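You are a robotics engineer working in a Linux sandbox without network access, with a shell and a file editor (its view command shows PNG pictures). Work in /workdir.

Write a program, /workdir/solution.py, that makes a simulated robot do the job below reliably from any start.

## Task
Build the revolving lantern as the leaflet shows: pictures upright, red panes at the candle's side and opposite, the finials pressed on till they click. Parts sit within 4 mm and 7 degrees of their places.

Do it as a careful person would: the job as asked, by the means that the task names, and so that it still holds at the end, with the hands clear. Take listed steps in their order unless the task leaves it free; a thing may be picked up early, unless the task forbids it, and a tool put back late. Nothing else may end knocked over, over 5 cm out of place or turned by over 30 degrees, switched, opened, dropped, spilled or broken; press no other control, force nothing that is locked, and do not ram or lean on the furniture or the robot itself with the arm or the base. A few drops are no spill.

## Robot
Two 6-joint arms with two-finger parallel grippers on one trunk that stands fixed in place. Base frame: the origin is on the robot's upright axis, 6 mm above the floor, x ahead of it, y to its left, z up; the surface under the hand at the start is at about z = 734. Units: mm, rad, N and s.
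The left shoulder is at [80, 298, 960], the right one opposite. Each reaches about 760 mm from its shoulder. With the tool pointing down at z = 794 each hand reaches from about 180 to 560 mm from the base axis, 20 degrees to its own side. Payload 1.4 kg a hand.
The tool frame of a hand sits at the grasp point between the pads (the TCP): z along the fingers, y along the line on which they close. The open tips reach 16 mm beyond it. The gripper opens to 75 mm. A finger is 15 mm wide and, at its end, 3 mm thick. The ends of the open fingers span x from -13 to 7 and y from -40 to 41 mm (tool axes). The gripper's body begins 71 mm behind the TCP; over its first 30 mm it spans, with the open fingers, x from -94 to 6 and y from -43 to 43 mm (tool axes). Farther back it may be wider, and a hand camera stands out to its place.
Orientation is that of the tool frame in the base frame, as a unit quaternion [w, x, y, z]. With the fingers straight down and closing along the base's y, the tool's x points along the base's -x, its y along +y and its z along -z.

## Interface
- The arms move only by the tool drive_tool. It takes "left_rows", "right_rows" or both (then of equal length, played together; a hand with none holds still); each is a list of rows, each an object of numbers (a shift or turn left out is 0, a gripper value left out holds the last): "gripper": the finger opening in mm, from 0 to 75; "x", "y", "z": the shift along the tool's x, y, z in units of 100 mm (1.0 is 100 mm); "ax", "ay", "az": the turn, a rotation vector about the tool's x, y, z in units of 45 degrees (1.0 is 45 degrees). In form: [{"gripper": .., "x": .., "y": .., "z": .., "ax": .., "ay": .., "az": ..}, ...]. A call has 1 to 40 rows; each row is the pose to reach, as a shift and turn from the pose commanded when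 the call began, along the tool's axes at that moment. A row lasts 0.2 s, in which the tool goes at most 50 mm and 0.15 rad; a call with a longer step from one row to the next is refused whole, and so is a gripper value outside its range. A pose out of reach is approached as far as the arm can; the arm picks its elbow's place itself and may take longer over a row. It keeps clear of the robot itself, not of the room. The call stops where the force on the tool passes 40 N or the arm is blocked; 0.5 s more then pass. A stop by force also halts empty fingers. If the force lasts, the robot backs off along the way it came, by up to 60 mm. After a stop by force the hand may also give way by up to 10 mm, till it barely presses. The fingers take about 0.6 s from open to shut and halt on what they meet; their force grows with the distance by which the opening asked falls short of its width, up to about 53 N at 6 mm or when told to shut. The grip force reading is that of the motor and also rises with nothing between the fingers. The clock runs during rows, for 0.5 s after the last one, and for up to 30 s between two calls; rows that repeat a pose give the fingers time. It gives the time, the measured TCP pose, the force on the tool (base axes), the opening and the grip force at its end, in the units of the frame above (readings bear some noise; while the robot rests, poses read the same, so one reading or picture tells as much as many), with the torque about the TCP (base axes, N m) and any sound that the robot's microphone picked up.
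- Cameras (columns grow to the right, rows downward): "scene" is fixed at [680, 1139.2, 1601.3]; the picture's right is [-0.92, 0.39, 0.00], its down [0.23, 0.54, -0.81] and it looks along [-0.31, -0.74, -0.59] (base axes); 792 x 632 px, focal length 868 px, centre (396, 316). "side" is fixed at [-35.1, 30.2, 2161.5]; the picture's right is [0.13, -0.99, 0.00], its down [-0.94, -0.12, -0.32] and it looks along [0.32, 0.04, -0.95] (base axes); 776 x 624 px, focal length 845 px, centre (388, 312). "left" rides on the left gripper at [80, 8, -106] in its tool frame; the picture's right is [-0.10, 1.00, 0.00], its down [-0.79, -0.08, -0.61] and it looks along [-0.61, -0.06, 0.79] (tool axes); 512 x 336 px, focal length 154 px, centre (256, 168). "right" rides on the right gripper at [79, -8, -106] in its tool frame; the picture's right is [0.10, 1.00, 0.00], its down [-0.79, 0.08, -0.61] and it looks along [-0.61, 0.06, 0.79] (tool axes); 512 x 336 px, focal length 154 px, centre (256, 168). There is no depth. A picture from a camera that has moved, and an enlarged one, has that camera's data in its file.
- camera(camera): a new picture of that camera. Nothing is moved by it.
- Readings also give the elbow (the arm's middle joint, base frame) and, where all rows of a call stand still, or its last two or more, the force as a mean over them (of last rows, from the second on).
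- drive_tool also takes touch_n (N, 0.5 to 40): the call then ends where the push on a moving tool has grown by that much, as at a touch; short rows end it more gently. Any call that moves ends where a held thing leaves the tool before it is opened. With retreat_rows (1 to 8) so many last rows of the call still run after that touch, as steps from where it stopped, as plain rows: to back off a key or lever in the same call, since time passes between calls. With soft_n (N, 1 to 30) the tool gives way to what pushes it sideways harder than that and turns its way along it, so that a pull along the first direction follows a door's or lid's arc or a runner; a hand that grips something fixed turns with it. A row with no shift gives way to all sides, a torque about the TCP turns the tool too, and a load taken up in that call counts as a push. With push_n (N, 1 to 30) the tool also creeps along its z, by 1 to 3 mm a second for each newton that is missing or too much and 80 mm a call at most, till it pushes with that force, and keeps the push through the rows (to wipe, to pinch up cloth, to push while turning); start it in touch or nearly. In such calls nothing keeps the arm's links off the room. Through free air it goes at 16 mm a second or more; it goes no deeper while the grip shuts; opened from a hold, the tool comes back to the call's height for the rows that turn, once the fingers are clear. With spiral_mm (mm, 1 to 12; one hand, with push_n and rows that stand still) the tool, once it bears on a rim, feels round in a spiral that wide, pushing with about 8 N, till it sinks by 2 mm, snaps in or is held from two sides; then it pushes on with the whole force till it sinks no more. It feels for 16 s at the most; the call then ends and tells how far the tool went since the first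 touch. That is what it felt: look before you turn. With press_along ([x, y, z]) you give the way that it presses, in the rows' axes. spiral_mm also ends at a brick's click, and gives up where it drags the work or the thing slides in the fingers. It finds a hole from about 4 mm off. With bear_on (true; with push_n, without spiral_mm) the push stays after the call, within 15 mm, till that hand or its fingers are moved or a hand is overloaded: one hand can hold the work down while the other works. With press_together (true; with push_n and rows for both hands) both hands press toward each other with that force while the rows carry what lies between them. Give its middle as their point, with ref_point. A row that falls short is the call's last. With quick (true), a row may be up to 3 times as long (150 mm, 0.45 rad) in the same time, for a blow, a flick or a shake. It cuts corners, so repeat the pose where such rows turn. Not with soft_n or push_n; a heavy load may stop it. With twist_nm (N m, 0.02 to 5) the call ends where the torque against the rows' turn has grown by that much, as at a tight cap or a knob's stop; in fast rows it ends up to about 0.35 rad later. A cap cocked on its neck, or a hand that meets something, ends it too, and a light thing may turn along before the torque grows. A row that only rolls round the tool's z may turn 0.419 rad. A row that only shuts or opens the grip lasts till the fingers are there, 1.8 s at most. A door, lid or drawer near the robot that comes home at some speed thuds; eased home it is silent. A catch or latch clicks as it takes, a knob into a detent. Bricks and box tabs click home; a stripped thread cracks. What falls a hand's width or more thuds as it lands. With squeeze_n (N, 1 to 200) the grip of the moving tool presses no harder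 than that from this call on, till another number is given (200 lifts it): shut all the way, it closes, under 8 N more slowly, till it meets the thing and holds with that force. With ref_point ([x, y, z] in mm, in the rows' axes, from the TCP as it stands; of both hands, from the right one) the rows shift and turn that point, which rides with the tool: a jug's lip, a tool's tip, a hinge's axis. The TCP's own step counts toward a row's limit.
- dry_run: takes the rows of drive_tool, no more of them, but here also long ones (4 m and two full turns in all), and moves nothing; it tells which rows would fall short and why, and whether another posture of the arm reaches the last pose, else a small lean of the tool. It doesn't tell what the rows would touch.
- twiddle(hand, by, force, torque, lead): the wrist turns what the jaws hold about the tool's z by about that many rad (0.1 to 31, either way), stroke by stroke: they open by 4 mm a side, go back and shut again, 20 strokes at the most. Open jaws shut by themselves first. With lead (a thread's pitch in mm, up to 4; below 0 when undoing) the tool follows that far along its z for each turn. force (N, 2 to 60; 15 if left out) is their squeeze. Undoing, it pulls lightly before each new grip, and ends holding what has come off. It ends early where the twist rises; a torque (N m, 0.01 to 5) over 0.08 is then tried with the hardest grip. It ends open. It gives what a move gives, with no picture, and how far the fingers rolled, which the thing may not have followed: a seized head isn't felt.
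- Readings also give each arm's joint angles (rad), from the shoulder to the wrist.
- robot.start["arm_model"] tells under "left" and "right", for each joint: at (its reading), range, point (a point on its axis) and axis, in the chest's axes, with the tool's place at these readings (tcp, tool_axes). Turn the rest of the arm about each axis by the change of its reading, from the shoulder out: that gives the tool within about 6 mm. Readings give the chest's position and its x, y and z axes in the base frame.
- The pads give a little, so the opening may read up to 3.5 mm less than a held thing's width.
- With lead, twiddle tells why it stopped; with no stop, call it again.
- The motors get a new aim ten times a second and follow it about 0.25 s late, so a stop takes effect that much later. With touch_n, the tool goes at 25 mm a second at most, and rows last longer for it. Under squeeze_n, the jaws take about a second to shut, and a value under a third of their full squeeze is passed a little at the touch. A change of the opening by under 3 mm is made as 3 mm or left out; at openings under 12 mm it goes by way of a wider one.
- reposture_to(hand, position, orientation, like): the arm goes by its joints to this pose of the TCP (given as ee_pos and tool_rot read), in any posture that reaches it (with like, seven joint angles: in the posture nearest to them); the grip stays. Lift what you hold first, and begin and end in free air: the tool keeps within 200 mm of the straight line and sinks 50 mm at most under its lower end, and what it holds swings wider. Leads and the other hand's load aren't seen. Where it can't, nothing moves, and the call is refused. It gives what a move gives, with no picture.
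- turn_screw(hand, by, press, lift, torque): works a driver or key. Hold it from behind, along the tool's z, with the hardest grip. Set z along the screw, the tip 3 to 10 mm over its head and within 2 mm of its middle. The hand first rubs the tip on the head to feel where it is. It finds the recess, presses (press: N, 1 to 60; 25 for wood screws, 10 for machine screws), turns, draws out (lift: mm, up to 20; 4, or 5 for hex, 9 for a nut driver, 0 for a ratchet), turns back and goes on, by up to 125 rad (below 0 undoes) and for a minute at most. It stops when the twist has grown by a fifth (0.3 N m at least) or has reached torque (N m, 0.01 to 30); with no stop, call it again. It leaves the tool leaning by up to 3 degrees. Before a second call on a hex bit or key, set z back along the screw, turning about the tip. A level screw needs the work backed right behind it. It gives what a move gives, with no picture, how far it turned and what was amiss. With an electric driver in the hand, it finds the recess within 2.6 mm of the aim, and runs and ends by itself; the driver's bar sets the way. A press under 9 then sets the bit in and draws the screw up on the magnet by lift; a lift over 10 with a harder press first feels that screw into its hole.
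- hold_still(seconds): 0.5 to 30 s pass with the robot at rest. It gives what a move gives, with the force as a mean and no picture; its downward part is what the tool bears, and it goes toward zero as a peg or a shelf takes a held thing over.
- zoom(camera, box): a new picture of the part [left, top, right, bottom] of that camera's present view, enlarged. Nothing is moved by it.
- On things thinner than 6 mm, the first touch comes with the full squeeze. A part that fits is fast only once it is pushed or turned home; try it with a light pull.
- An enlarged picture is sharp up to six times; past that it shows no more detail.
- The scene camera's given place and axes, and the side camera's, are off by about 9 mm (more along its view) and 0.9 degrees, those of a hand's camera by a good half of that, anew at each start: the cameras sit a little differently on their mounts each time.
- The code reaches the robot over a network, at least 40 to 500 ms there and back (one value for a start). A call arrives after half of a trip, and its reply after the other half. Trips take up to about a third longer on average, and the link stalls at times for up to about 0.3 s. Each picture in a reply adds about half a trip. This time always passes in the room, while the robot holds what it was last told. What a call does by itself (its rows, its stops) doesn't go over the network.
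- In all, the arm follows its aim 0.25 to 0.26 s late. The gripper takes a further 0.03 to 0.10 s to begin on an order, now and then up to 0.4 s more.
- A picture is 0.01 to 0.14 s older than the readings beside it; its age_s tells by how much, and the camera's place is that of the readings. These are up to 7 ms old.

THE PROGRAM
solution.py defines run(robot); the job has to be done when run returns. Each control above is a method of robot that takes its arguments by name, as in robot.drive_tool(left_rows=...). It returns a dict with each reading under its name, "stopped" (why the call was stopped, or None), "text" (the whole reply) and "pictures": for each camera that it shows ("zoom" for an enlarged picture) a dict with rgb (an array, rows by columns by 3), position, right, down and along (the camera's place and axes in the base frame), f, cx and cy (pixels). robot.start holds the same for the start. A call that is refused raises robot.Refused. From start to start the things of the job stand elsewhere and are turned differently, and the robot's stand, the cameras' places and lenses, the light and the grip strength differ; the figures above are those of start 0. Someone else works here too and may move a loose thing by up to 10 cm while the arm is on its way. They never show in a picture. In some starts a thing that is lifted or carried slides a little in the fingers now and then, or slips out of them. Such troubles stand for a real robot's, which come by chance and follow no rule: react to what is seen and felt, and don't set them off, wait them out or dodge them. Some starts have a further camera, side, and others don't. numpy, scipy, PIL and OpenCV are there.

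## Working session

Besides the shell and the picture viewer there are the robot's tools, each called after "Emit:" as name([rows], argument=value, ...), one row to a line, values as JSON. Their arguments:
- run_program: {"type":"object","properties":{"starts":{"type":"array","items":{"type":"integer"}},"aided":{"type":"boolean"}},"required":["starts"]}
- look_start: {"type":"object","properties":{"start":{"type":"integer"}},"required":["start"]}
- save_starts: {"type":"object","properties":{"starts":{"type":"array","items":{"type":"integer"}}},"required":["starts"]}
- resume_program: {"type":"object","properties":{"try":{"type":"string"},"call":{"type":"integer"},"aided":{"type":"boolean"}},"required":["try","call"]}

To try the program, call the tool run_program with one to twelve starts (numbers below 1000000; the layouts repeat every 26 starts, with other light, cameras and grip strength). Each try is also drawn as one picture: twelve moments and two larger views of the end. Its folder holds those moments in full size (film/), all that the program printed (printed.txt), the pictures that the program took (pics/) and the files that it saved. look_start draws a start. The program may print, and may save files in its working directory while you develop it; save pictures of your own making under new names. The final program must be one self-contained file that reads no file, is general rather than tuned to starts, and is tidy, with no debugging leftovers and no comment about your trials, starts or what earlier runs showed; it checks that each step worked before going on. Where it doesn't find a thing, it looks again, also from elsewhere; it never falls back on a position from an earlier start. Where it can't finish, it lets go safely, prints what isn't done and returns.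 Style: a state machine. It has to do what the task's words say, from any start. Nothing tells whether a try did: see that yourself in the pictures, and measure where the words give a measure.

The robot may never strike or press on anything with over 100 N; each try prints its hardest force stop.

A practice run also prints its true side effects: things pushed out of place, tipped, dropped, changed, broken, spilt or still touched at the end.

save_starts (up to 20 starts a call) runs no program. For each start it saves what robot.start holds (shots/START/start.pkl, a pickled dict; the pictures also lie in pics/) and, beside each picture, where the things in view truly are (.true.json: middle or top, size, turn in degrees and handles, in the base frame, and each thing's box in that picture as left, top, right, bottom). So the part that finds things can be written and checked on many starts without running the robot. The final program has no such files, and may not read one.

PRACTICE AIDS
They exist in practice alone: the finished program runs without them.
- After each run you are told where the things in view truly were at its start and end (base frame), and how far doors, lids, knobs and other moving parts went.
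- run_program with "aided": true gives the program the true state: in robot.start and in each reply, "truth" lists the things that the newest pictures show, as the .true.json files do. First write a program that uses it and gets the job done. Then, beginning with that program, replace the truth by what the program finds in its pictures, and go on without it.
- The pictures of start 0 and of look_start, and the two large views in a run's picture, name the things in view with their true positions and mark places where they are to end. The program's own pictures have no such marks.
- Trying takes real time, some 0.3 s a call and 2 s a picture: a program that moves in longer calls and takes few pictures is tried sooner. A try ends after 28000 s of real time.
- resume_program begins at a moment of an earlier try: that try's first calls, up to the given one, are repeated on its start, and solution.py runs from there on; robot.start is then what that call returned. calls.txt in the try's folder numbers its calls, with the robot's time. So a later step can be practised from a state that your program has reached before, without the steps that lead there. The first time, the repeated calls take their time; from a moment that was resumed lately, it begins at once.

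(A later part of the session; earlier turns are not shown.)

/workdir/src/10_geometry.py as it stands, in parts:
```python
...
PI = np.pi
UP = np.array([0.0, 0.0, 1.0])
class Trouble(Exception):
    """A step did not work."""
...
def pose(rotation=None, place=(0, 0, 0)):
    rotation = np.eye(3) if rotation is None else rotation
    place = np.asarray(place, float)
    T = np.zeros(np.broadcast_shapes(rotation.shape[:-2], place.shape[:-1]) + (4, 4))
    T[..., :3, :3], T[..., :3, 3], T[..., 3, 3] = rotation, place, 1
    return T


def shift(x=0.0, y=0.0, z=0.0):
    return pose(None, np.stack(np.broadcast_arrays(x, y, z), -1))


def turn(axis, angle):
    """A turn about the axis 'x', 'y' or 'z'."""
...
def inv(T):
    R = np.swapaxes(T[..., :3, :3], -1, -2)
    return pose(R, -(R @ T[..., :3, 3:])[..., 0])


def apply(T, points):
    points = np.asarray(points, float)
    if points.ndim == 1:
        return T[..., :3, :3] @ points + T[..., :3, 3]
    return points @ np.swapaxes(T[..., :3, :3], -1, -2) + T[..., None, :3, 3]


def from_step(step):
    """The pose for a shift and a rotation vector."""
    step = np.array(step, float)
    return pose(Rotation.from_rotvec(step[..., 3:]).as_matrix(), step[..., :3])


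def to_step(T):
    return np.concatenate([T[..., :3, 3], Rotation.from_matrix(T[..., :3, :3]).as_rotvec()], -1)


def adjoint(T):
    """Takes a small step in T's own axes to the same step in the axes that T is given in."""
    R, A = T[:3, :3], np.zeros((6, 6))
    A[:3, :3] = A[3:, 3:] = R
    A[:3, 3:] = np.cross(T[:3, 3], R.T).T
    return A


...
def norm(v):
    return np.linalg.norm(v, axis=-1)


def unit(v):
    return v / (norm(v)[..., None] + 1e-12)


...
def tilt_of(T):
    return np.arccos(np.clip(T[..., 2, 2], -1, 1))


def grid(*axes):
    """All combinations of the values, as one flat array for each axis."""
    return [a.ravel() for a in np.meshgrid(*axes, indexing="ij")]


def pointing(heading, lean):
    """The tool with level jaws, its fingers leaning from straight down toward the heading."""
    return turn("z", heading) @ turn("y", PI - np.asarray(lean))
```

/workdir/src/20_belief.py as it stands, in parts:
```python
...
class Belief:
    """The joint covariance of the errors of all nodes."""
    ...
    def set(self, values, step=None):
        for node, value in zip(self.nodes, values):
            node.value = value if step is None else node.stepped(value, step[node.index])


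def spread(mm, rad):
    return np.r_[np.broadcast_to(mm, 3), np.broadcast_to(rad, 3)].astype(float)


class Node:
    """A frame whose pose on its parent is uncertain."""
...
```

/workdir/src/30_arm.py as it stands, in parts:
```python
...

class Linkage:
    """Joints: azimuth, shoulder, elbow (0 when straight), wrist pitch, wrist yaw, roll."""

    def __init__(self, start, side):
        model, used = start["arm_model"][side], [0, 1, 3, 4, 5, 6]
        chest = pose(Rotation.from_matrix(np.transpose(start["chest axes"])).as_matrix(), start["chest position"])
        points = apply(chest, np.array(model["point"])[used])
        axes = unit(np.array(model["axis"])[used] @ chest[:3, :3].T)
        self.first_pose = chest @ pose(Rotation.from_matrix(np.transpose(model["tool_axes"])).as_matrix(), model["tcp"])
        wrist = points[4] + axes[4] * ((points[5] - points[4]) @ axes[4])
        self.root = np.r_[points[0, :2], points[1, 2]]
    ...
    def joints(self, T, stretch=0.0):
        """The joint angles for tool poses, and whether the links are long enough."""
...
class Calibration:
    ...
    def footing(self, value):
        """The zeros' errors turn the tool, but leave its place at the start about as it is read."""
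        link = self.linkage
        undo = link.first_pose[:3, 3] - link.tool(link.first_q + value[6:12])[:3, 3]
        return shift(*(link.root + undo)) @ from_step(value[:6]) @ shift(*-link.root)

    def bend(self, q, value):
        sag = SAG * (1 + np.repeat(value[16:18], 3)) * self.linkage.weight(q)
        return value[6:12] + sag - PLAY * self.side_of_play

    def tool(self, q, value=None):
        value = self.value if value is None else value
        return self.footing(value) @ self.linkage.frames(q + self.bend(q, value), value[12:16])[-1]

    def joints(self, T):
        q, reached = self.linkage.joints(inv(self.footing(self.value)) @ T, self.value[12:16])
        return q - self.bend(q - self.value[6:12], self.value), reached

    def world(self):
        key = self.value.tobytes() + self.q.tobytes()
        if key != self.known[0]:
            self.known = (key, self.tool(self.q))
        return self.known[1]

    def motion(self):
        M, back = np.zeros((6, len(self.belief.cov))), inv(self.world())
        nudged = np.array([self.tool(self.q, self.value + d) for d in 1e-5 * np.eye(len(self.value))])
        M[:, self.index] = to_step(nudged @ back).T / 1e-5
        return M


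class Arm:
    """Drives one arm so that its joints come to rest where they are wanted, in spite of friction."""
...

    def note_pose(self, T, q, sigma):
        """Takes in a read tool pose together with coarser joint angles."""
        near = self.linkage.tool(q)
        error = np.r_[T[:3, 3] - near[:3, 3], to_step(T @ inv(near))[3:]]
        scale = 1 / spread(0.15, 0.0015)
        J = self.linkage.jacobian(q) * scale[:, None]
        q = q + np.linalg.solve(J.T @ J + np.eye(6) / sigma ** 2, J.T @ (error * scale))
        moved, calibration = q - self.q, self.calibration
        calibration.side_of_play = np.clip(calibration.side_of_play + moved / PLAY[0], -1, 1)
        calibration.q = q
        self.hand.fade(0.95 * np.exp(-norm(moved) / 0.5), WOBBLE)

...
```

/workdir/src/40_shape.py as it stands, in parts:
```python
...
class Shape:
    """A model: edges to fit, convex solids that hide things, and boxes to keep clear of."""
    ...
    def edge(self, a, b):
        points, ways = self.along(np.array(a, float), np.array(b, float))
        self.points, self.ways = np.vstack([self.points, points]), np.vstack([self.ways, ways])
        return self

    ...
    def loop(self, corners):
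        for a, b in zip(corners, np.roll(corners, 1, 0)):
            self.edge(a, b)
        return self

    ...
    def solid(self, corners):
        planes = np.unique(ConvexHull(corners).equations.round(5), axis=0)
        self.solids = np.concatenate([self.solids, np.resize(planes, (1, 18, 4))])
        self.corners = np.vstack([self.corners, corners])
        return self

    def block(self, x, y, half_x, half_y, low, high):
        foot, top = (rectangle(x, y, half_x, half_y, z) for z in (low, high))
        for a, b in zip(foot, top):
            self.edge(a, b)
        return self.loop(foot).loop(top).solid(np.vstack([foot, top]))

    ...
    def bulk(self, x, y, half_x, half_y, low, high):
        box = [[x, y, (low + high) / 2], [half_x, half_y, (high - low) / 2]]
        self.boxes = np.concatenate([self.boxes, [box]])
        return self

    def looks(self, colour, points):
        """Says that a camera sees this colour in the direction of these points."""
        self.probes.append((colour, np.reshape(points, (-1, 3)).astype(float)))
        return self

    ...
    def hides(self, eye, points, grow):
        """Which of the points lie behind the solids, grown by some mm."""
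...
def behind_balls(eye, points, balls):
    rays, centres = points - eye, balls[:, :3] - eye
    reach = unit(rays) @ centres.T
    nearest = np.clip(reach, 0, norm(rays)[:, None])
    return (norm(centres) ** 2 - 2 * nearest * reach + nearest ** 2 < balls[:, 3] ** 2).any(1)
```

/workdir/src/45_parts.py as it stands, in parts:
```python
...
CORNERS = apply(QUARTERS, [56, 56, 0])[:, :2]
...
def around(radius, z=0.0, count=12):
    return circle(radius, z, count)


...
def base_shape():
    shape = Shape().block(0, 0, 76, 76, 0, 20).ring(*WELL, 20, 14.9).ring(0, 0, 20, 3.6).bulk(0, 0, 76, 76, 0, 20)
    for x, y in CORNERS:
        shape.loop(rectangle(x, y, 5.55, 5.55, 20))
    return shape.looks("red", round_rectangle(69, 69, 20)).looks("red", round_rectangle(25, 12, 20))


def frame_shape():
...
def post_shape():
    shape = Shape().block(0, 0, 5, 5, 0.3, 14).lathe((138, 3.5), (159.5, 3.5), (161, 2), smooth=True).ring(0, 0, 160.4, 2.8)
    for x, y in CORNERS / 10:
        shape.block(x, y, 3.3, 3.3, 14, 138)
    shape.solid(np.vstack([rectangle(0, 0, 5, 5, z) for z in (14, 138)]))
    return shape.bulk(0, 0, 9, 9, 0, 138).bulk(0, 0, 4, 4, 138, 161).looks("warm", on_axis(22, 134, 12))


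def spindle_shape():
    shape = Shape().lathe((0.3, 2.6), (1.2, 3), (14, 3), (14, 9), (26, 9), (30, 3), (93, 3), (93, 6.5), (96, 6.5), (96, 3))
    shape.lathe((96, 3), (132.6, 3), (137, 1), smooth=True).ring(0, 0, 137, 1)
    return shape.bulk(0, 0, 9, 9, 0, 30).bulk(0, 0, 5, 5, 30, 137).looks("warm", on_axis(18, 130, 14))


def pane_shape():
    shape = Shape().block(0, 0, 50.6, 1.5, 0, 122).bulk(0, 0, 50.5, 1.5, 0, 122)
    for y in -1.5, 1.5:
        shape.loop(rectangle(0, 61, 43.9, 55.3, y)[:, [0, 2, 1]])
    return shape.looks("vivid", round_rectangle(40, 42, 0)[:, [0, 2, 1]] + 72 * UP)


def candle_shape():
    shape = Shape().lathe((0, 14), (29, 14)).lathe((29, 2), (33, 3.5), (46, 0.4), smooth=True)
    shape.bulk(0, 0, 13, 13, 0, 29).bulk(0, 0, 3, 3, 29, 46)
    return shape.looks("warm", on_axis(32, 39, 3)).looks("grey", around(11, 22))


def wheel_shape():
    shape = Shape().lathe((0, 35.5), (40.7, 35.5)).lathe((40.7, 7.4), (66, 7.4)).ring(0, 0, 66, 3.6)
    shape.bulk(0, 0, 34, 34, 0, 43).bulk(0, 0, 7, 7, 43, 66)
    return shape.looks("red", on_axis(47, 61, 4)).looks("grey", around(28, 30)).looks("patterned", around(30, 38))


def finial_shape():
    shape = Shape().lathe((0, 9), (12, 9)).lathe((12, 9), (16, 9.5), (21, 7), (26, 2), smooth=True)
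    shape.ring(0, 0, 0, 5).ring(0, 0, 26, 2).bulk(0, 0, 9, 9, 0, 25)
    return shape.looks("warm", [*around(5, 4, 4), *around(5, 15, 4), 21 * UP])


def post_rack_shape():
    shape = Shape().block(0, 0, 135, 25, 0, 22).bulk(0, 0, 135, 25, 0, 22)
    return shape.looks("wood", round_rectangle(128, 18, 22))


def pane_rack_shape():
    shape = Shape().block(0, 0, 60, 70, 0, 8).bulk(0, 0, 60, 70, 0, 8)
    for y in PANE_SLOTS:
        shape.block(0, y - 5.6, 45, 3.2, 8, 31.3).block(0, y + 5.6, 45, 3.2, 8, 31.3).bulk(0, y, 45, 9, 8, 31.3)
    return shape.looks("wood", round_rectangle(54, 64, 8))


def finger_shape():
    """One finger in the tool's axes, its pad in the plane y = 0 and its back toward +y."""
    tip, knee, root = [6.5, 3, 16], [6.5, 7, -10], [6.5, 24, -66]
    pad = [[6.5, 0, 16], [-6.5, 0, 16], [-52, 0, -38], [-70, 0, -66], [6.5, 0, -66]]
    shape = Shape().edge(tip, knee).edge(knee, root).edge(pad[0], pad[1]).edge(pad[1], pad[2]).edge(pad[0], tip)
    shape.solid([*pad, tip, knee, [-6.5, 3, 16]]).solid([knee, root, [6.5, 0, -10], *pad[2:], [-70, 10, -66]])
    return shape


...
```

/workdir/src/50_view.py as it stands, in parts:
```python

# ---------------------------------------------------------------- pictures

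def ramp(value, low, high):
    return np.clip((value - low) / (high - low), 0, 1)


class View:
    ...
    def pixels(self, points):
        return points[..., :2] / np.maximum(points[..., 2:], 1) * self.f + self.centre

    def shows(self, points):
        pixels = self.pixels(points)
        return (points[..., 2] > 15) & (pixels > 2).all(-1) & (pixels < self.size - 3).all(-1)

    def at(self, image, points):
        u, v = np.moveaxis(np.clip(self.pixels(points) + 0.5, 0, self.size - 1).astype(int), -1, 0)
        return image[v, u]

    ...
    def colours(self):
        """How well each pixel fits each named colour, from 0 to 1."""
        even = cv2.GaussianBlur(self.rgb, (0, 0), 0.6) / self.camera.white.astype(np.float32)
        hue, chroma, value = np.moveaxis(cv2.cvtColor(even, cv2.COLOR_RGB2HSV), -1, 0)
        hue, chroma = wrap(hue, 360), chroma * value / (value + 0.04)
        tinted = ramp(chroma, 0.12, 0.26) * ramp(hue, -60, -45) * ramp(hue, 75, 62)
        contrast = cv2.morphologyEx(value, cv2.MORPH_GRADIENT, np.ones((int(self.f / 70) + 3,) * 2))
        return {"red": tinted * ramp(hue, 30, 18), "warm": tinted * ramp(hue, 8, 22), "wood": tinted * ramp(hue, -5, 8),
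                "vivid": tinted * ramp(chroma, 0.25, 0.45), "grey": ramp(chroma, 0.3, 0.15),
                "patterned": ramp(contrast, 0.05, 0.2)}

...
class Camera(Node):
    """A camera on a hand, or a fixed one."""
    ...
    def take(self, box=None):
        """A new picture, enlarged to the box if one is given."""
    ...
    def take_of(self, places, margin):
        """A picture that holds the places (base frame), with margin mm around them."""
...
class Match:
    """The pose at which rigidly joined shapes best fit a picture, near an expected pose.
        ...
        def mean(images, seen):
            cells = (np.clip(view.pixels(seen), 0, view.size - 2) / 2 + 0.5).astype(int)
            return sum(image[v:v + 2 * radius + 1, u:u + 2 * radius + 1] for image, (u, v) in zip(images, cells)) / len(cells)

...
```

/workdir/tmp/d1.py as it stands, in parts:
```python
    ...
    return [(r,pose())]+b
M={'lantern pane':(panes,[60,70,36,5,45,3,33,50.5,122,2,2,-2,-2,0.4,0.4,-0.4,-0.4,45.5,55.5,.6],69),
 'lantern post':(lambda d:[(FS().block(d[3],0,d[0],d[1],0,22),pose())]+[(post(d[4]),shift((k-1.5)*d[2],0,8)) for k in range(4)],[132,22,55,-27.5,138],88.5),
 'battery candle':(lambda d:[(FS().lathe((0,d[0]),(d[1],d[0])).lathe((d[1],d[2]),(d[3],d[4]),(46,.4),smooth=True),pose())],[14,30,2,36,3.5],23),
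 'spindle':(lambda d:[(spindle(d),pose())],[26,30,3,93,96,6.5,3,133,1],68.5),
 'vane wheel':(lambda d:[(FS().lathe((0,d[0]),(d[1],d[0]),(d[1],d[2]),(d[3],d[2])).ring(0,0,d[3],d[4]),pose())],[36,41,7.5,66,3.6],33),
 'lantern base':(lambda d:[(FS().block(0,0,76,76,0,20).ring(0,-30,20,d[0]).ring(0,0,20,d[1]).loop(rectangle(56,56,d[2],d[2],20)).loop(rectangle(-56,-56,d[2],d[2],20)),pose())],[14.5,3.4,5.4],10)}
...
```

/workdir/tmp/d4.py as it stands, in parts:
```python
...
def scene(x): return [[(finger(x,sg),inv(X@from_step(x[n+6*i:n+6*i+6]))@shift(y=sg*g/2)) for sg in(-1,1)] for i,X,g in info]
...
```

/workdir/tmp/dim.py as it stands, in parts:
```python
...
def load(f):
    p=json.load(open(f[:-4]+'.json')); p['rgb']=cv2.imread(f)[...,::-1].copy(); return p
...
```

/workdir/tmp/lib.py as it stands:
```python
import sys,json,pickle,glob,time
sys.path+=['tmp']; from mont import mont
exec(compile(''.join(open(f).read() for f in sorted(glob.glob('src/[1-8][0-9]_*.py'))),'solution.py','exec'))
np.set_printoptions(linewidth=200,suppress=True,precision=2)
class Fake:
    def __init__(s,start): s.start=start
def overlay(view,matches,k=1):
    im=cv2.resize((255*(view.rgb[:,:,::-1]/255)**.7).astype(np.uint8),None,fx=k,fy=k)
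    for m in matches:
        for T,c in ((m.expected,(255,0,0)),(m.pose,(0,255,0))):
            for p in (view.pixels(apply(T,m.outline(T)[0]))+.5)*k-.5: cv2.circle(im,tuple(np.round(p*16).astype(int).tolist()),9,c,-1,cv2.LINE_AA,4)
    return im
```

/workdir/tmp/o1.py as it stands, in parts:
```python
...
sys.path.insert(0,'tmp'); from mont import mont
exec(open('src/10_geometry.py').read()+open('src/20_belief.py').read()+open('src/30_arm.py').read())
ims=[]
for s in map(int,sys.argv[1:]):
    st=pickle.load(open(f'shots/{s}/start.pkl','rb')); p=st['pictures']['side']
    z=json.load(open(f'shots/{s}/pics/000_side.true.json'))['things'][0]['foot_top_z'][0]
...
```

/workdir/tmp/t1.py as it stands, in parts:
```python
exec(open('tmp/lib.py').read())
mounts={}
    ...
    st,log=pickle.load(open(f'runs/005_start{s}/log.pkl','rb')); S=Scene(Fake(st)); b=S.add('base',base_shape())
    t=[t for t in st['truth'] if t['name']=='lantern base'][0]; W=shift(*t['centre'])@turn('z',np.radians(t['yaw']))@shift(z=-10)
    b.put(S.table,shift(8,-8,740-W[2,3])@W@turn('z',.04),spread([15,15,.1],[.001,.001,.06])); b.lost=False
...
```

View /workdir/tmp/a.png

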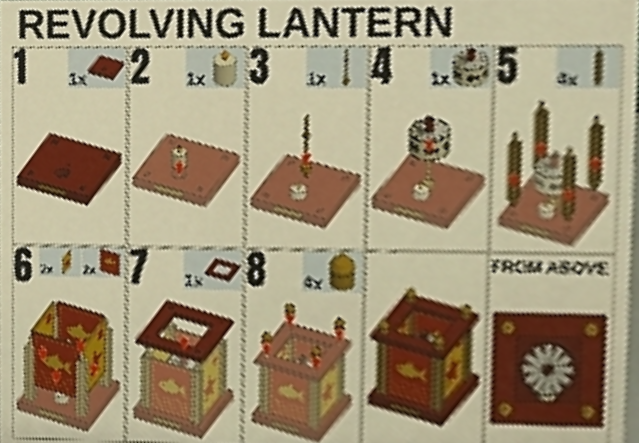

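```bash
cd /workdir && python3 - <<'E'
import re
s=open('src/45_parts.py').read()
a=s.index('def finger_shape'); 
s=s[:a]+'''def leaflet_shape():
    """The leaflet on its stand; its foot runs along y and it leans back toward +x."""
    slope = np.array([0.53, 0, 0.848])

    def spots(ys, heights):
        return [[0, y, 0] + s * slope for y in ys for s in heights]

    shape = Shape().loop(spots([210], [0, 297]) + spots([-210], [297, 0]))
    shape.solid(spots([-210, 210], [0, 297]) + [[190, -210, 0], [190, 210, 0]])
    for y in range(-200, 201, 80):
        shape.edge(*spots([y], [10, 262]))
    for z in range(0, 250, 32):
        shape.bulk(95 + z * 0.31, 0, 95 - z * 0.31, 210, z, z + 30)
    columns = np.arange(-160, 161, 80)
    shape.looks("tinted", spots([*columns - 20, *columns + 20], [35, 70]))
    return shape.looks("grey", spots(columns + 12, [102, 143, 232])).looks("tinted", spots(columns - 16, [172]))


def finger_shape(side):
    """One finger in the tool's axes, with its pad in the plane y = 0."""
    mirror = np.array([1, side, 1])
    tip, knee, root = mirror * [[6, 2.9, 13.5], [6.1, 7.7, -13.7], [6.1, 25, -55]]
    pad = mirror * [[6, 0, 13.6], [-7.7, 0, 13], [-46, 1.2, -34.6], [-75, 2, -66], [6, 2, -66]]
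    shape = Shape().edge(tip, knee).edge(knee, root).edge(pad[0], tip).edge(pad[0], pad[1]).edge(pad[1], pad[2])
    shape.solid([*pad[:3], pad[4], tip, knee, mirror * [-7.7, 2.5, 13]])
    return shape.solid([knee, root, [6, 0, -13.7], *pad[2:], mirror * [-75, 10, -66]])


def trunk_shape():
    shape = Shape().block(0, 0, 160, 430, 770, 880).block(0, 0, 30, 30, 880, 1500)
    return shape.bulk(0, 0, 160, 430, 770, 880).bulk(0, 0, 35, 35, 880, 1500)


FINGERS = {side: finger_shape(side) for side in (-1, 1)}
POST_SLOTS = (-55, 0, 55, 110)
PANE_SLOTS = (-54, -18, 18, 54)
'''
open('src/45_parts.py','w').write(s)
s=open('src/50_view.py').read()
s=s.replace('''"patterned": ramp(contrast, 0.05, 0.2)}''','''"patterned": ramp(contrast, 0.05, 0.2), "tinted": tinted}''')
open('src/50_view.py','w').write(s)
s=open('src/30_arm.py').read()
s=s.replace('''    def tool(self, q, value=None):
        value = self.value if value is None else value
        return self.footing(value) @ self.linkage.frames(q + self.bend(q, value), value[12:16])[-1]
''','''    def frames(self, q, value=None):
        value = self.value if value is None else value
        return self.footing(value) @ np.array(self.linkage.frames(q + self.bend(q, value), value[12:16]))

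    def tool(self, q, value=None):
        return self.frames(q, value)[-1]
''')
s=s.replace('''

class Linkage:''','''
# Balls (x, y, z, radius) that fill a finger and the camera, in the tool's axes, and the links, in their own.
FINGER_BALLS = np.array([[x, r, z, r] for z, r, back, count in (
    (13, 2, -6, 3), (4, 2.5, -13, 3), (-6, 3.5, -21, 4), (-18, 5, -28, 4), (-33, 8, -38, 4), (-54, 12.5, -82, 5))
    for x in np.linspace(6.5 - r, back, count)])
CAMERA_BALLS = np.array([[90, 0, -120, 23], [60, 0, -122, 12], [35, 0, -120, 11], [10, 0, -118, 11]])
LINK_BALLS = {
    1: np.array([[0, 0, z, 48] for z in (0, 65, 130, 195)]),
    2: np.array([[0, 0, 0, 55], [-50, 0, 40, 48], [-40, 0, 95, 42], [-28, 0, 145, 42], [-15, 0, 200, 42]]),
    3: np.array([[0, 0, 0, 45], [-35, 0, 30, 40], [-55, 0, 74, 40], [0, 0, 74, 42]]),
    6: np.array([[-44, 0, -115, 35], [-44, 0, -140, 36]] + [[x, y, -83, 15] for x in (-8, -32, -56, -80)
                                                           for y in (-30, 0, 30)])}


class Linkage:''',1)
s=s.replace('''    def note_pose(self, T, q, sigma):''','''    def body_balls(self, q):
        frames = self.calibration.frames(q)
        parts = [moved(frames[link], balls) for link, balls in LINK_BALLS.items()]
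        return np.concatenate(parts + [moved(frames[-1], CAMERA_BALLS)], -2)

    def finger_balls(self, q, opening):
        finger = FINGER_BALLS + [0, opening / 2, 0, 0]
        return moved(self.tool(q), np.vstack([finger, finger * [1, -1, 1, 1]]))

    def fingers(self):
        """The fingers' shapes and their poses in the tool's axes."""
        return [(shape, shift(y=side * self.opening / 2)) for side, shape in FINGERS.items()]

    def note_pose(self, T, q, sigma):''')
open('src/30_arm.py','w').write(s)
s=open('src/10_geometry.py').read()
s=s.replace('''def from_step(step):''','''def moved(T, balls):
    centres = apply(T, balls[:, :3])
    return np.concatenate([centres, np.broadcast_to(balls[:, 3:], centres.shape[:-1] + (1,))], -1)


def from_step(step):''')
open('src/10_geometry.py','w').write(s)
E
cat > src/55_scene.py <<'E'


# ---------------------------------------------------------------- the scene

def turned(count, span=2 * PI, first=0.0):
    return turn("z", first + np.arange(count) * span / count)


FINIAL_LYING = shift(-12, 0, 9) @ turn("y", np.radians(88.2))
ON_TABLE = spread([1, 1, 0.02], [1e-4, 1e-4, 0.012])      # the doubt of a thing on the table, for each mm


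class Thing(Node):
    """A part or a rack. rests are the poses in which it may lie on the table."""

    def __init__(self, belief, name, shape, rests=None):
        super().__init__(belief, None, pose(), np.zeros(6))
        self.name, self.shape, self.rests, self.lost = name, shape, rests, True

    def known(self):
        return not self.lost and (not isinstance(self.parent, Thing) or self.parent.known())

    def rides_on(self, other):
        return self is other or not self.lost and isinstance(self.parent, Thing) and self.parent.rides_on(other)

    def put(self, parent, world, sigma, axes=None):
        super().put(parent, world, sigma, axes)
        self.lost = False

    def middle(self):
        return apply(self.world(), self.shape.middle)

    def corners(self):
        return apply(self.world(), self.shape.corners)


class Scene:
    """All that is known of the robot and the things, and the ways to learn more from pictures."""

    def __init__(self, robot):
        self.belief = belief = Belief()
        self.arms = [Arm(robot, belief, side) for side in ("left", "right")]
        self.table = Node(belief, None, shift(z=740), spread([0, 0, 10], [0.001, 0.001, 0]))
        for arm, other in zip(self.arms, self.arms[::-1]):
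            arm.camera, arm.other = Camera(robot, belief, arm.side, arm), other
        self.fixed = [Camera(robot, belief, name) for name in ("side", "scene") if name in robot.start["pictures"]]

        self.things = []
        self.trunk = self.add("trunk", trunk_shape())
        self.trunk.lost = False
        self.base = self.add("base", base_shape(), turned(36))
        self.frame = self.add("top frame", frame_shape(), turned(9, PI / 2))
        self.leaflet = self.add("leaflet", leaflet_shape(), turned(32, 2.4, -1.2))
        self.post_rack = self.add("post rack", post_rack_shape(), turned(72))
        self.pane_rack = self.add("pane rack", pane_rack_shape(), turned(20, PI, -PI))
        self.wheel = self.add("vane wheel", wheel_shape(), turned(1))
        self.finials = [self.add("finial", finial_shape(), np.array([pose(), *turned(12) @ FINIAL_LYING])) for _ in CORNERS]
        self.candle = self.add("candle", candle_shape(), turned(1))
        self.spindle = self.add("spindle", spindle_shape())
        self.posts = [self.add("post", post_shape()) for _ in POST_SLOTS]
        self.panes = [self.add("pane", pane_shape()) for _ in PANE_SLOTS]
        for part, x in zip([self.spindle, *self.posts], (-110, *POST_SLOTS)):
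            part.put(self.post_rack, shift(x, 0, 8), spread([0.5, 0.5, 0.2], [0.003, 0.003, 0.02]))
        for pane, y in zip(self.panes, PANE_SLOTS):
            pane.put(self.pane_rack, shift(0, y, 8) @ turn("x", -0.032 * np.sign(y)),
                     spread([1, 0.4, 0.2], [0.015, 0.002, 0.006]))

    def add(self, *description):
        self.things.append(Thing(self.belief, *description))
        return self.things[-1]

    def known(self):
        return [thing for thing in self.things if thing.known()]

    def family(self, thing):
        return [other for other in self.things if other.rides_on(thing)]

    def table_z(self):
        return apply(self.table.world(), [400, 0, 0])[2]

    def screen(self, camera, but=(), eye_pose=None):
        """A function that tells which points (camera axes) the robot or the things hide."""
        back = inv(camera.world() if eye_pose is None else eye_pose)
        bodies = [(thing.shape, thing.world()) for thing in self.known() if thing not in but]
        bodies += [(shape, arm.tool() @ X) for arm in self.arms if arm.hand not in but for shape, X in arm.fingers()]
        bodies = [(shape, inv(back @ T)) for shape, T in bodies]
        balls = np.vstack([arm.body_balls(arm.q)[:-len(CAMERA_BALLS) if arm is camera.arm else None] for arm in self.arms])
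        balls = moved(back, balls) - [0, 0, 0, 3]

        def hidden(points):
            out = behind_balls(np.zeros(3), points, balls)
            for shape, T in bodies:
                out |= shape.hides(T[:3, 3], apply(T, points), 0.4)
            return out
        return hidden

    def coupling(self, view, node):
        """How the belief's errors move a node before the camera, as steps in its own axes."""
        return adjoint(inv(node.world())) @ (node.motion() - view.camera.motion())

    def match(self, view, node, group=None, bodies=None):
        group = group or [node]
        bodies = bodies or [(thing.shape, inv(node.world()) @ thing.world()) for thing in group]
        A, expected = self.coupling(view, node), inv(view.camera.world()) @ node.world()
        return Match(view, bodies, self.screen(view.camera, group), expected, A @ self.belief.cov @ A.T)

    def accept(self, match, node, trust=1.0):
        """The Kalman update for a match."""
        belief, A = self.belief, self.coupling(match.view, node)
        cross = belief.cov @ A.T
        values, step = belief.values(), np.zeros(len(cross))
        for _ in range(3):
            missing = to_step(inv(node.world()) @ match.view.camera.world() @ match.pose)
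            step += cross @ np.linalg.solve(match.cov, missing)
            belief.set(values, step)
        jump = to_step(inv(match.expected) @ match.pose)
        bent = np.diag(spread(0.03 * norm(jump[:3]), 0.05 * norm(jump[3:])) ** 2)
        information = trust * match.information
        belief.cov -= cross @ np.linalg.solve(np.eye(6) + information @ (match.cov + bent), information) @ cross.T
        belief.cov = (belief.cov + belief.cov.T) / 2

    def balance(self, view):
        """Takes the table's colour for the camera's white."""
        x, y = grid(np.arange(230, 650, 10), np.arange(-450, 450, 10))
        spots = apply(inv(view.camera.world()) @ self.table.world(), np.c_[x, y, 0 * x])
        colours = view.at(view.rgb, spots[view.shows(spots) & ~self.screen(view.camera)(spots)]) + 1
        if len(colours) > 50:
            view.camera.white = np.median(colours[colours.min(1) >= np.quantile(colours.min(1), 0.4)], axis=0)

    def guesses(self, view, thing):
        """Places on the table where the colours suit the thing, best first, each with likely poses."""
        to_camera = inv(view.camera.world()) @ self.table.world()
        v, u = grid(np.arange(1, view.size[1], 3), np.arange(1, view.size[0], 3))
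        rays = np.c_[(np.c_[u, v] - view.centre) / view.f, np.ones(len(u))]
        depth = to_camera[:3, 3] @ to_camera[:3, 2] / np.minimum(rays @ to_camera[:3, 2], -0.05)
        taken = self.screen(view.camera)(rays * depth[:, None]).reshape(len(np.unique(v)), -1).astype(np.uint8)
        taken = cv2.resize(cv2.dilate(taken, np.ones((3, 3))), view.size, interpolation=cv2.INTER_NEAREST)
        taken[[0, -1]] = taken[:, [0, -1]] = 1
        maps = {name: np.where(taken, 0.6 if name == "grey" else 0.35, image) for name, image in view.colours.items()}

        probes = [(colour, apply(inv(thing.world()) @ part.world(), points))
                  for part in self.family(thing) for colour, points in part.shape.probes]
        step = np.clip(thing.shape.radius / 22, 2, 9)
        x, y = grid(np.arange(140, 900, step), np.arange(-700, 760, step))
        places, found = np.c_[x, y, 0 * x], []
        origins = apply(to_camera, places)
        for index, rest in enumerate(thing.rests):
            body = apply(rest, thing.shape.corners)
            outward = around(1, 0, 16)
            rim = outward * ((body @ outward.T).max(0)[:, None] + 9 + step) + UP * body[:, 2].mean()
            alive, score = np.flatnonzero(view.shows(origins)), 1.0
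            for colour, points in [(c, apply(rest, p)) for c, p in probes] + [("grey", rim)]:
                value = view.at(maps[colour], origins[alive, None] + points @ to_camera[:3, :3].T).mean(1)
                kept = value > (0.15 if points is rim else 0.38)
                alive, score = alive[kept], (score * value)[kept]
            found.append(np.c_[score, places[alive, :2], np.full(len(alive), index)])
        found = np.vstack(found)
        found = found[np.argsort(-found[:, 0])]
        while len(found):
            near = norm(found[:, 1:3] - found[0, 1:3]) < max(16, 0.4 * thing.shape.radius)
            best = [found[near & (found[:, 3] == index)] for index in dict.fromkeys(found[near, 3])][:13]
            yield [shift(*rows[rows[:, 0] > 0.95 * rows[0, 0], 1:3].mean(0)) @ thing.rests[int(rows[0, 3])] for rows in best]
            found = found[~near]

    def find(self, view, thing):
        """Looks for a lost thing in a picture, and checks each likely place in an enlarged one."""
        family, doubt = self.family(thing), spread([6, 6, 0.1], [0.002, 0.002, min(0.2, 7 / thing.shape.radius)])
        for poses in itertools.islice(self.guesses(view, thing), 3):
            poses = self.table.world() @ np.array(poses)
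            thing.put(self.table, poses[0], doubt)
            close = view.camera.take_of(np.vstack([part.corners() for part in family]), 20)
            matches = []
            for T in poses[:13 if thing.shape.radius < 110 and len(family) == 1 else 4]:
                thing.put(self.table, T, doubt, shift(*apply(T, thing.shape.middle)))
                matches.append((self.match(close, thing, family), T))
            match, T = max(matches, key=lambda m: m[0].support)
            thing.put(self.table, T, doubt, shift(*apply(T, thing.shape.middle)))
            thing.lost = not self.believable(match, thing)
            if not thing.lost:
                self.accept(match, thing, 0.001 if thing is self.leaflet else 0.3)
                return True
        return False

    def believable(self, match, thing):
        middle = apply(match.view.camera.world() @ match.pose, thing.shape.middle)
        apart = min(norm(middle - other.middle()) for other in self.known() if not other.rides_on(thing))
        least = 0.25 if thing is self.leaflet else 0.55
        return match.support > least and match.colour() > 0.55 and match.count > 25 and apart > 15
E
cat > tmp/t2.py <<'E'
exec(open('tmp/lib.py').read())
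class F2(Fake):
    def camera(s,camera): return {'pictures':s.start['pictures']}
    def zoom(s,camera,box):
        p=dict(s.start['pictures'][camera]); h,w=p['rgb'].shape[:2]; k=min(2,w/(box[2]-box[0]))
        p['rgb']=cv2.resize(p['rgb'][box[1]:box[3],box[0]:box[2]],None,fx=k,fy=k,interpolation=cv2.INTER_CUBIC); p['f']*=k; p['cx']=(p['cx']-box[0])*k; p['cy']=(p['cy']-box[1])*k
        return {'pictures':{'zoom':p}}
NM={'base':'lantern base','post':'lantern post','pane':'lantern pane','candle':'battery candle'}
bel=Scene.believable; notes=[]
def b2(S,m,t):
    r=bel(S,m,t); notes.append('%s%.0f/%.0f'%('' if r else '!',m.support*100,m.colour()*100)); return r
Scene.believable=b2
for s in map(int,sys.argv[1:]):
    st=pickle.load(open(f'shots/{s}/start.pkl','rb')); S=Scene(F2(st)); t0=time.time()
    tr=[t for f in glob.glob(f'shots/{s}/pics/*.true.json') for t in json.load(open(f))['things']]; out=[]
    for cam in S.fixed:
        v=cam.take(); S.balance(v); out.append('<'+cam.name+'>')
        for t in S.things:
            if t.lost:
                notes.clear(); ok=S.find(v,t); u=S.family(t)[-1]
                e=[norm(u.middle()-x['centre']) for x in tr if x['name']==NM.get(u.name,u.name)]
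                out.append(t.name[:3]+':'+','.join(notes)+('(%.0f)'%min(e) if ok and e else ''))
    print(s,' '.join(out),'LOST',[t.name for t in S.things if t.lost],'%.0fs'%(time.time()-t0),flush=True)
E
(OMP_NUM_THREADS=1 python3 tmp/t2.py 5 11 12 3 > tmp/o1.txt 2>&1 & OMP_NUM_THREADS=1 python3 tmp/t2.py 0 7 9 14 >tmp/o2.txt 2>&1; wait; cat tmp/o1.txt tmp/o2.txt)
```

```text
5 <side> bas:93/100(13) top:94/100(12) lea:75/98 pos:87/100(8) pan:92/99(10) van:79/95(9) fin:82/100(119) fin:85/100(10) fin:77/100(10) fin:94/100(11) can:94/100(10) <scene> LOST [] 19s
11 <side> bas:92/100(9) top:92/100(11) lea:80/98 pos:86/100(13) pan:78/99(12) van:75/100(11) fin:!68/78,88/100(58) fin:79/100(10) fin:86/100(11) fin:63/89(14) can:90/100(11) <scene> LOST [] 18s
12 <side> bas:97/100(9) top:99/100(9) lea:74/88 pos:88/100(10) pan:81/88(9) van:78/100(9) fin:94/100(8) fin:92/100(114) fin:92/100(8) fin:97/100(8) can:90/100(8) <scene> LOST [] 19s
3 <side> bas:!46/98,!43/100,!38/87 top:88/100(18) lea:76/97 pos:82/100(16) pan:71/98(15) van:77/94(13) fin:81/100(191) fin:84/100(13) fin:!96/100,73/100(13) fin:!96/100,!96/100,!47/78 can:84/100(15) <scene> bas:95/95(21) fin:80/100(19) LOST [] 26s
0 <side> bas:!45/90,93/77(7) top:!41/54,!30/55,!34/61 lea:72/98 pos:78/100(5) pan:68/97(3) van:71/100(2) fin:83/100(175) fin:77/100(3) fin:!88/100,94/100(3) fin:!84/100,!40/100,!42/100 can:94/100(3) <scene> top:100/100(19) fin:82/100(20) LOST [] 25s
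7 <side> bas:!38/100,97/97(11) top:75/97(10) lea:81/98 pos:80/100(12) pan:!10/80,!16/88,!6/92 van:81/100(8) fin:!90/100,84/100(12) fin:!90/100,!53/100,!55/100 fin:!90/100,!53/100,!55/100 fin:!90/100,!53/100,!55/100 can:77/100(12) <scene> pan:71/99(21) fin:77/89(70) fin:80/100(17) fin:76/100(17) LOST [] 32s
9 <side> bas:91/100(25) top:87/100(25) lea:71/90 pos:91/100(22) pan:!21/74,!53/50,!26/50 van:82/94(25) fin:68/89(17) fin:93/100(22) fin:76/100(22) fin:64/90(666) can:93/96(22) <scene> pan:73/95(13) LOST [] 18s
14 <side> bas:95/100(10) top:99/100(8) lea:69/100 pos:!31/72,!32/75,!12/91 pan:76/100(11) van:68/97(10) fin:!76/100,!82/100,!85/100 fin:!76/100,!82/100,!85/100 fin:!76/100,!82/100,!85/100 fin:!76/100,!82/100,!85/100 can:77/100(9) <scene> pos:76/100(8) fin:!73/100,!76/100,!77/78 fin:!73/100,!76/100,!77/78 fin:!73/100,!76/100,!77/78 fin:!73/100,!76/100,!77/78 LOST ['finial', 'finial', 'finial', 'finial'] 36s
```

```bash
cd /workdir
cat > src/60_plan.py <<'E'


# ---------------------------------------------------------------- planning

def grips_at(places, headings, leans, best_lean):
    """Tool poses for all combinations of the places, headings and leans (degrees), and their costs."""
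    index, heading, lean = grid(np.arange(len(places)), headings, np.radians(leans))
    return pose(None, np.array(places)[index]) @ pointing(heading, lean), 3 * (lean - np.radians(best_lean)) ** 2 + 0.3 * (index > 0)


ALL_WAYS = np.arange(24) * PI / 12
SQUARE_WAYS = np.arange(4) * PI / 2
FINGER_EDGE = np.array([[6, 0, 15], [-7.5, 0, 15], [-46, 0, -34]])


@dataclasses.dataclass
class Handling:
    """How a kind of thing is taken: the width between the pads, the gap to leave, the way to lift."""
    width: float
    gap: float
    lift: float
    grips: np.ndarray
    costs: np.ndarray


def handling(thing):
    """The ways to take a thing as it now stands; grips are tool poses in its own axes."""
    if thing.name == "post":
        return Handling(18, 26, 45, *grips_at([116 * UP, 128 * UP], SQUARE_WAYS, range(-30, 76, 7), 30))
    if thing.name == "spindle":
        return Handling(6, 26, 45, *grips_at([116 * UP], ALL_WAYS, range(0, 76, 10), 30))
    if thing.name == "pane":
        places = [[x, 0, 112] for x in (0, -25, 25)]
        return Handling(3, 20, 55, *grips_at(places, SQUARE_WAYS[::2], range(-30, 61, 10), 20))
    if thing.name == "candle":
        return Handling(28, 24, 45, *grips_at([28 * UP], ALL_WAYS, range(0, 46, 9), 20))
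    if thing.name == "vane wheel":
        return Handling(14.8, 26, 45, *grips_at([63.5 * UP], ALL_WAYS, range(0, 61, 6), 30))
    if thing.name == "top frame":
        grips, costs = grips_at([[0, 59, 16.5]], SQUARE_WAYS[::2], range(-20, 41, 10), 20)
        return Handling(30, 22, 45, (QUARTERS[:, None] @ grips).reshape(-1, 4, 4), np.tile(costs, 4))
    if thing.name == "base":
        grips, costs = grips_at([[0, -59, 12.5]], SQUARE_WAYS[::2], (0, 10, 20, 30), 10)
        return Handling(35, 13, 35, grips @ shift(3, 0, -14), costs)
    grips, costs = grips_at([thing.middle()], ALL_WAYS, range(0, 41, 8), 15)
    world = thing.world()
    if tilt_of(world) > 0.5:
        heading = np.arctan2(world[1, 2], world[0, 2])
        grips, costs = grips_at([thing.middle()], [heading, heading + PI], range(-32, 45, 4), 5)
        costs = costs / 3
    grips = grips @ shift(3, 0, -5)
    grips = shift(z=thing.corners()[:, 2].min() + 2.5 - apply(grips, FINGER_EDGE)[..., 2].min(1)) @ grips
    return Handling(18.5, 20, 45, inv(world) @ grips, costs)


@dataclasses.dataclass
class Transfer:
    """An arm, its grip on a thing, and which of the goals it brings the thing to."""
    cost: float
    arm: Arm
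    thing: Thing
    how: Handling
    grip: np.ndarray
    goal: int


@contextlib.contextmanager
def imagined(arm, q):
    real, arm.calibration.q = arm.q, q
    try:
        yield
    finally:
        arm.calibration.q = real


def ball_gap(a, b):
    return (norm(a[..., :, None, :3] - b[..., None, :, :3]) - a[..., :, None, 3] - b[..., None, :, 3]).min((-1, -2))


class Planner:
    """Chooses grips, ways and viewpoints that the arms reach without touching anything."""

    def __init__(self, scene):
        self.scene = scene
        self.random = np.random.default_rng(1)

    def gap(self, balls, but=(), table=0.0):
        """The least distance from the balls to the things, and to the table lowered by some mm."""
        least = (balls[..., 2] - balls[..., 3]).min(-1) - self.scene.table_z() + table
        for thing in self.scene.known():
            if thing not in but:
                back, (middles, halves) = inv(thing.world()), np.moveaxis(thing.shape.boxes, 1, 0)
                centres = balls[..., :3] @ back[:3, :3].T + back[:3, 3]
                outside = norm(np.maximum(np.abs(centres[..., None, :] - middles) - halves, 0))
                least = np.minimum(least, (outside.min(-1) - balls[..., 3]).min(-1))
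        return least

    def clearance(self, arm, q, opening, load=None, touched=(), beside=()):
        """The room (mm) around the arm. load is a thing and its pose in the tool's axes.

        The fingers and the load may touch the things in touched; the load also those in beside.
        """
        body, fingers = arm.body_balls(q), arm.finger_balls(q, opening)
        upper, carried = len(LINK_BALLS[1]), self.scene.family(load[0]) if load else []
        hand = np.concatenate([body[..., -len(CAMERA_BALLS) - len(LINK_BALLS[6]):, :], fingers[..., ::4, :]], -2)
        gaps = [self.gap(body[..., upper:, :], carried, 4), self.gap(fingers, [*carried, *touched], 12),
                ball_gap(hand, body[..., :upper + 4, :]) + 8]
        if load:
            balls = moved(arm.tool(q) @ load[1], load[0].shape.balls)
            gaps += [self.gap(balls, [*carried, *touched, *beside], 15), ball_gap(balls, body[..., :upper, :])]
        return np.min(gaps, 0)

    def all_balls(self, arm, q, load=None):
        parts = [arm.body_balls(q), arm.finger_balls(q, arm.opening)[..., ::2, :]]
        return np.concatenate(parts + ([moved(arm.tool(q) @ load[1], load[0].shape.balls)] if load else []), -2)

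    def way(self, arm, goal, opening, margin=18.0):
        """Corners, as joint angles, of a short free way to the goal."""
        load = arm.held and (arm.held, arm.held.value)
        other, ends = self.all_balls(arm.other, arm.other.q), np.array([arm.q, goal])

        def room(q):
            return np.minimum(self.clearance(arm, q, opening, load), ball_gap(self.all_balls(arm, q, load), other) - 15)

        raised, inside = arm.joints((shift(z=[40, 80, 140, 200])[:, None] @ arm.tool(ends)).reshape(-1, 4, 4))
        others = ends[0] + self.random.uniform(-0.1, 1.1, (160, 1)) * (ends[1] - ends[0])
        others += self.random.normal(size=(160, 6)) * 0.15 + self.random.uniform(size=(160, 2)) @ [
            [0, -0.9, 0.6, 0.1, 0, 0], [0, 0, -0.6, 0.3, 0, 0]]
        nodes = np.vstack([raised[inside > 0.05], np.clip(others, arm.linkage.low + 0.15, arm.linkage.high - 0.15)])
        nodes = np.vstack([ends, nodes[room(nodes) > margin + 8]])
        levers, at_ends = np.array([400, 400, 330, 220, 170, 110]), room(ends)
        lengths = norm((nodes[:, None] - nodes) * levers) + 40
        for _ in range(250):
            before, route = dijkstra(lengths, indices=1, return_predecessors=True)[1], [0]
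            while before[route[-1]] >= 0:
                route.append(before[route[-1]])
            if route[-1] != 1:
                break
            for a, b in zip(route, route[1:]):
                leg = np.linspace(nodes[a], nodes[b], int(lengths[a, b] / 14))
                needed = (at_ends - 2 + 0.12 * norm((leg[:, None] - ends) * levers)).min(1)
                if (room(leg) < np.minimum(margin, needed)).any():
                    lengths[a, b] = lengths[b, a] = 0
                    break
            else:
                return nodes[route[1:]]
        raise Trouble(f"the {arm.side} arm has no free way")

    @staticmethod
    def strain(arm, tools, rise):
        """Joint angles at the tool poses and above them, and a cost for being near the arm's limits."""
        q, inside = arm.joints(shift(z=np.linspace(0, rise, 3))[:, None] @ tools)
        cost = 4 * ramp(inside, 0.35, 0) ** 2 + 2 * ramp(q[..., 2], 1.0, 0.2) ** 2 + 0.5 * q[..., 4] ** 2 + 0.1 * q[..., 5] ** 2
        return q, np.where((inside > 0.08) & (np.abs(q[..., 4]) < 1.3), cost, np.inf).max(0)

    @staticmethod
    def crowding(clearance):
        return np.where(clearance > 3, 5 * ramp(clearance, 14, 2) ** 2, np.inf)

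    def transfer(self, thing, goals, goal_costs, drop, beside=(), how=None):
        """The best way to take a thing and lower it by drop mm to one of the goals, if there is one."""
        how, best = how or handling(thing), None
        for arm in self.scene.arms:
            q, costs = self.strain(arm, thing.world() @ how.grips, how.lift)
            usable = np.flatnonzero(np.isfinite(costs))
            if len(usable) == 0:
                continue
            room = self.clearance(arm, q[:, usable], how.width + how.gap, touched=[thing]).min(0)
            costs[usable] += how.costs[usable] + self.crowding(room) + self.random.uniform(0, 0.1, len(usable))
            grip, goal = grid(np.flatnonzero(np.isfinite(costs)), np.arange(len(goals)))
            q, total = self.strain(arm, goals[goal] @ how.grips[grip], drop)
            total += costs[grip] + np.broadcast_to(goal_costs, len(goals))[goal]
            order = np.argsort(total)[:np.isfinite(total).sum()]
            for batch in np.split(order, np.arange(60, len(order), 60))[:25]:
                if len(batch) == 0 or best and total[batch[0]] > best.cost - 0.3:
                    break
                load = thing, inv(how.grips[grip[batch]])
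                room = self.clearance(arm, q[:, batch], how.width + 14, load, beside).min(0)
                cost = total[batch] + self.crowding(room)
                if cost.min() < (best.cost if best else np.inf):
                    k = batch[cost.argmin()]
                    best = Transfer(cost.min(), arm, thing, how, how.grips[grip[k]], goal[k])
        return best

    def viewpoint(self, arm, points, but=(), across=None, busy=None, distance=260, roll=0.8, margin=30):
        """Joint angles from which the arm's camera sees the points, and how much of them it sees.

        It looks across the given direction, and keeps away from the other arm's postures in busy.
        """
        low, high = np.transpose([[-1.5, 1.5], [-0.7, 1.1], [0.7, 2.4], [-0.2, 1.2], [-0.7, 0.7], [-roll, roll]])
        q = self.random.uniform(low, high, (6000, 6))
        q[:, 3] = PI - q[:, 1:4].sum(1)
        q = q[((q > arm.linkage.low + 0.1) & (q < arm.linkage.high - 0.1)).all(1)]
        if across is not None:
            q[0] = arm.q
        eyes, whole = arm.tool(q) @ arm.camera.value, arm.camera.whole
        target = apply(inv(eyes), points.mean(0))
        sight = unit(points.mean(0) - eyes[:, :3, 3])
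        cost = np.log(norm(target) / distance) ** 2 * 6 + 0.25 * norm(q - arm.q) * (across is not None)
        cost += 20 * ramp((np.abs(whole.pixels(target) - whole.centre) / whole.size).max(1), 0.3, 0.5) ** 2
        if across is None:
            cost += 4 * ramp(sight[:, 2], -0.6, 0) + self.random.uniform(0, 2, len(q))
        else:
            cost += 5 * (unit(sight[:, :2]) @ unit(across[:2])) ** 4 + 6 * (sight[:, 2] + 0.45) ** 2
        q, cost = q[np.argsort(cost)[:240]], np.sort(cost)[:240]
        busy = np.array([arm.other.q] if busy is None else [*busy, arm.other.q])
        room = np.min([ball_gap(self.all_balls(arm, q), self.all_balls(arm.other, at)) for at in busy], 0) - 20
        room = np.minimum(room, ball_gap(self.all_balls(arm, q), np.c_[points, np.full(len(points), 30)]))
        free, best = np.minimum(room, self.clearance(arm, q, arm.opening)) > margin, (np.inf, None)
        for posture, price in list(zip(q[free], cost[free]))[:50]:
            if price < best[0]:
                with imagined(arm, posture), imagined(arm.other, busy[0]):
                    seen = apply(inv(arm.camera.world()), points)
                    hidden = ~whole.shows(seen) | self.scene.screen(arm.camera, but)(seen)
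                best = min(best, (price + 8 * hidden.mean(), posture), key=lambda b: b[0])
        if best[1] is None:
            raise Trouble(f"the {arm.side} camera has no place to look from")
        return best[1]
E
python3 - <<'E'
s=open('/workdir/src/55_scene.py').read()
s=s.replace("def screen(self, camera, but=(), eye_pose=None):","def screen(self, camera, but=()):").replace("inv(camera.world() if eye_pose is None else eye_pose)","inv(camera.world())")
open('/workdir/src/55_scene.py','w').write(s)
s=open('/workdir/src/60_plan.py').read()
s=s.replace("touched=(), beside=()):","touched=()):").replace("; the load also those in beside.",".").replace(", *touched, *beside], 15)",", *touched], 15)")
open('/workdir/src/60_plan.py','w').write(s)
E
cat >> tmp/lib.py <<'E'
def true_pose(t):
    T=shift(*t['centre'])@turn('z',np.radians(t['yaw']))
    if t['name']=='finial' and t['tilt']>30: T=T@turn('y',-np.radians(t['tilt']))
    return T@shift(z=-t['size'][2]/2)
def true_scene(s):
    st=pickle.load(open(f'shots/{s}/start.pkl','rb')); S=Scene(Fake(st))
    tr=list({(t['name'],tuple(t['centre'])):t for f in sorted(glob.glob(f'shots/{s}/pics/*.true.json'))[::-1] for t in json.load(open(f))['things']}.values())
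    g=lambda n:[true_pose(t) for t in tr if t['name']==n]; z=g('lantern base')[0][2,3]; S.table.value=shift(z=z); sg=spread(.1,.001)
    for t,n in((S.base,'lantern base'),(S.frame,'top frame'),(S.wheel,'vane wheel'),(S.candle,'battery candle')): t.put(S.table,g(n)[0],sg)
    for t,T in zip(S.finials,g('finial')): t.put(S.table,T,sg)
    S.post_rack.put(S.table,g('spindle')[0]@shift(110,0,-8),sg); P=g('lantern pane'); T=P[0].copy(); T[:3,3]=np.mean(P,0)[:3,3]-8*UP; S.pane_rack.put(S.table,T,sg)
    return S
E
cat > tmp/t3.py <<'E'
exec(open('tmp/lib.py').read())
def d(p): return '--' if p is None else '%s%.0f'%(p.arm.side[0],p.cost)
for s in map(int,sys.argv[1:]):
    S=true_scene(s); P=Planner(S); t0=time.time(); site=shift(365,-5,S.table_z()); o=[]; sg=spread(.1,.001)
    def do(t,goals,drop,beside):
        goals=goals.reshape(-1,4,4); p=P.transfer(t,goals,0,drop,beside); o.append(d(p)); t.put(S.table,goals[p.goal if p else 0],sg)
    o.append('base'); do(S.base,site@QUARTERS,30,S.things[2:])
    o.append('can');do(S.candle,site@shift(0,-30,8)@turned(24),40,[S.base])
    o.append('spi');do(S.spindle,site@shift(0,0,6)@turned(24),50,[S.base,S.candle])
    o.append('whe');do(S.wheel,site@shift(0,0,68)@turned(24),95,[S.spindle])
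    o.append('post')
    for t,c in zip(S.posts,CORNERS[[0,3,1,2]]): do(t,site@shift(*c,6)@QUARTERS,40,[S.base])
    o.append('pane')
    for t,k in zip(S.panes,(0,1,2,3)): do(t,site@QUARTERS[k]@shift(0,-56,20)@QUARTERS[::2],165,[S.base,*S.posts])
    o.append('frame'); do(S.frame,site@shift(z=144)@QUARTERS,50,[*S.panes,*S.posts])
    o.append('fin')
    x,y=grid([240,300,380,450],[-400,-300,-200,200,300])
    for t in S.finials:
        if t.known(): 
            g=(shift(x,y,S.table_z()+2)[:,None]@turned(12)).reshape(-1,4,4); W=t.world(); h=np.arctan2(W[1,2],W[0,2])
            o.append(d(P.transfer(t,g@turn('y',-1.3*(tilt_of(W)>1))@turn('z',-h)@pose(W[:3,:3]),0,30)))
    print(s,' '.join(o),'%.0fs'%(time.time()-t0),flush=True)
E
(OMP_NUM_THREADS=1 python3 tmp/t3.py $(seq 0 12) > tmp/o1.txt 2>&1 & OMP_NUM_THREADS=1 python3 tmp/t3.py $(seq 13 25) >tmp/o2.txt 2>&1; wait; cat tmp/o1.txt tmp/o2.txt | cut -c1-200)
```

```text
Traceback (most recent call last):
  File "/workdir/tmp/t3.py", line 1, in <module>
    exec(open('tmp/lib.py').read())
    ~~~~^^^^^^^^^^^^^^^^^^^^^^^^^^^
  File "<string>", line 3, in <module>
  File "solution.py", line 1141, in <module>
NameError: name 'dataclasses' is not defined. Did you forget to import 'dataclasses'?
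Traceback (most recent call last):
  File "/workdir/tmp/t3.py", line 1, in <module>
    exec(open('tmp/lib.py').read())
    ~~~~^^^^^^^^^^^^^^^^^^^^^^^^^^^
  File "<string>", line 3, in <module>
  File "solution.py", line 1141, in <module>
NameError: name 'dataclasses' is not defined. Did you forget to import 'dataclasses'?
```

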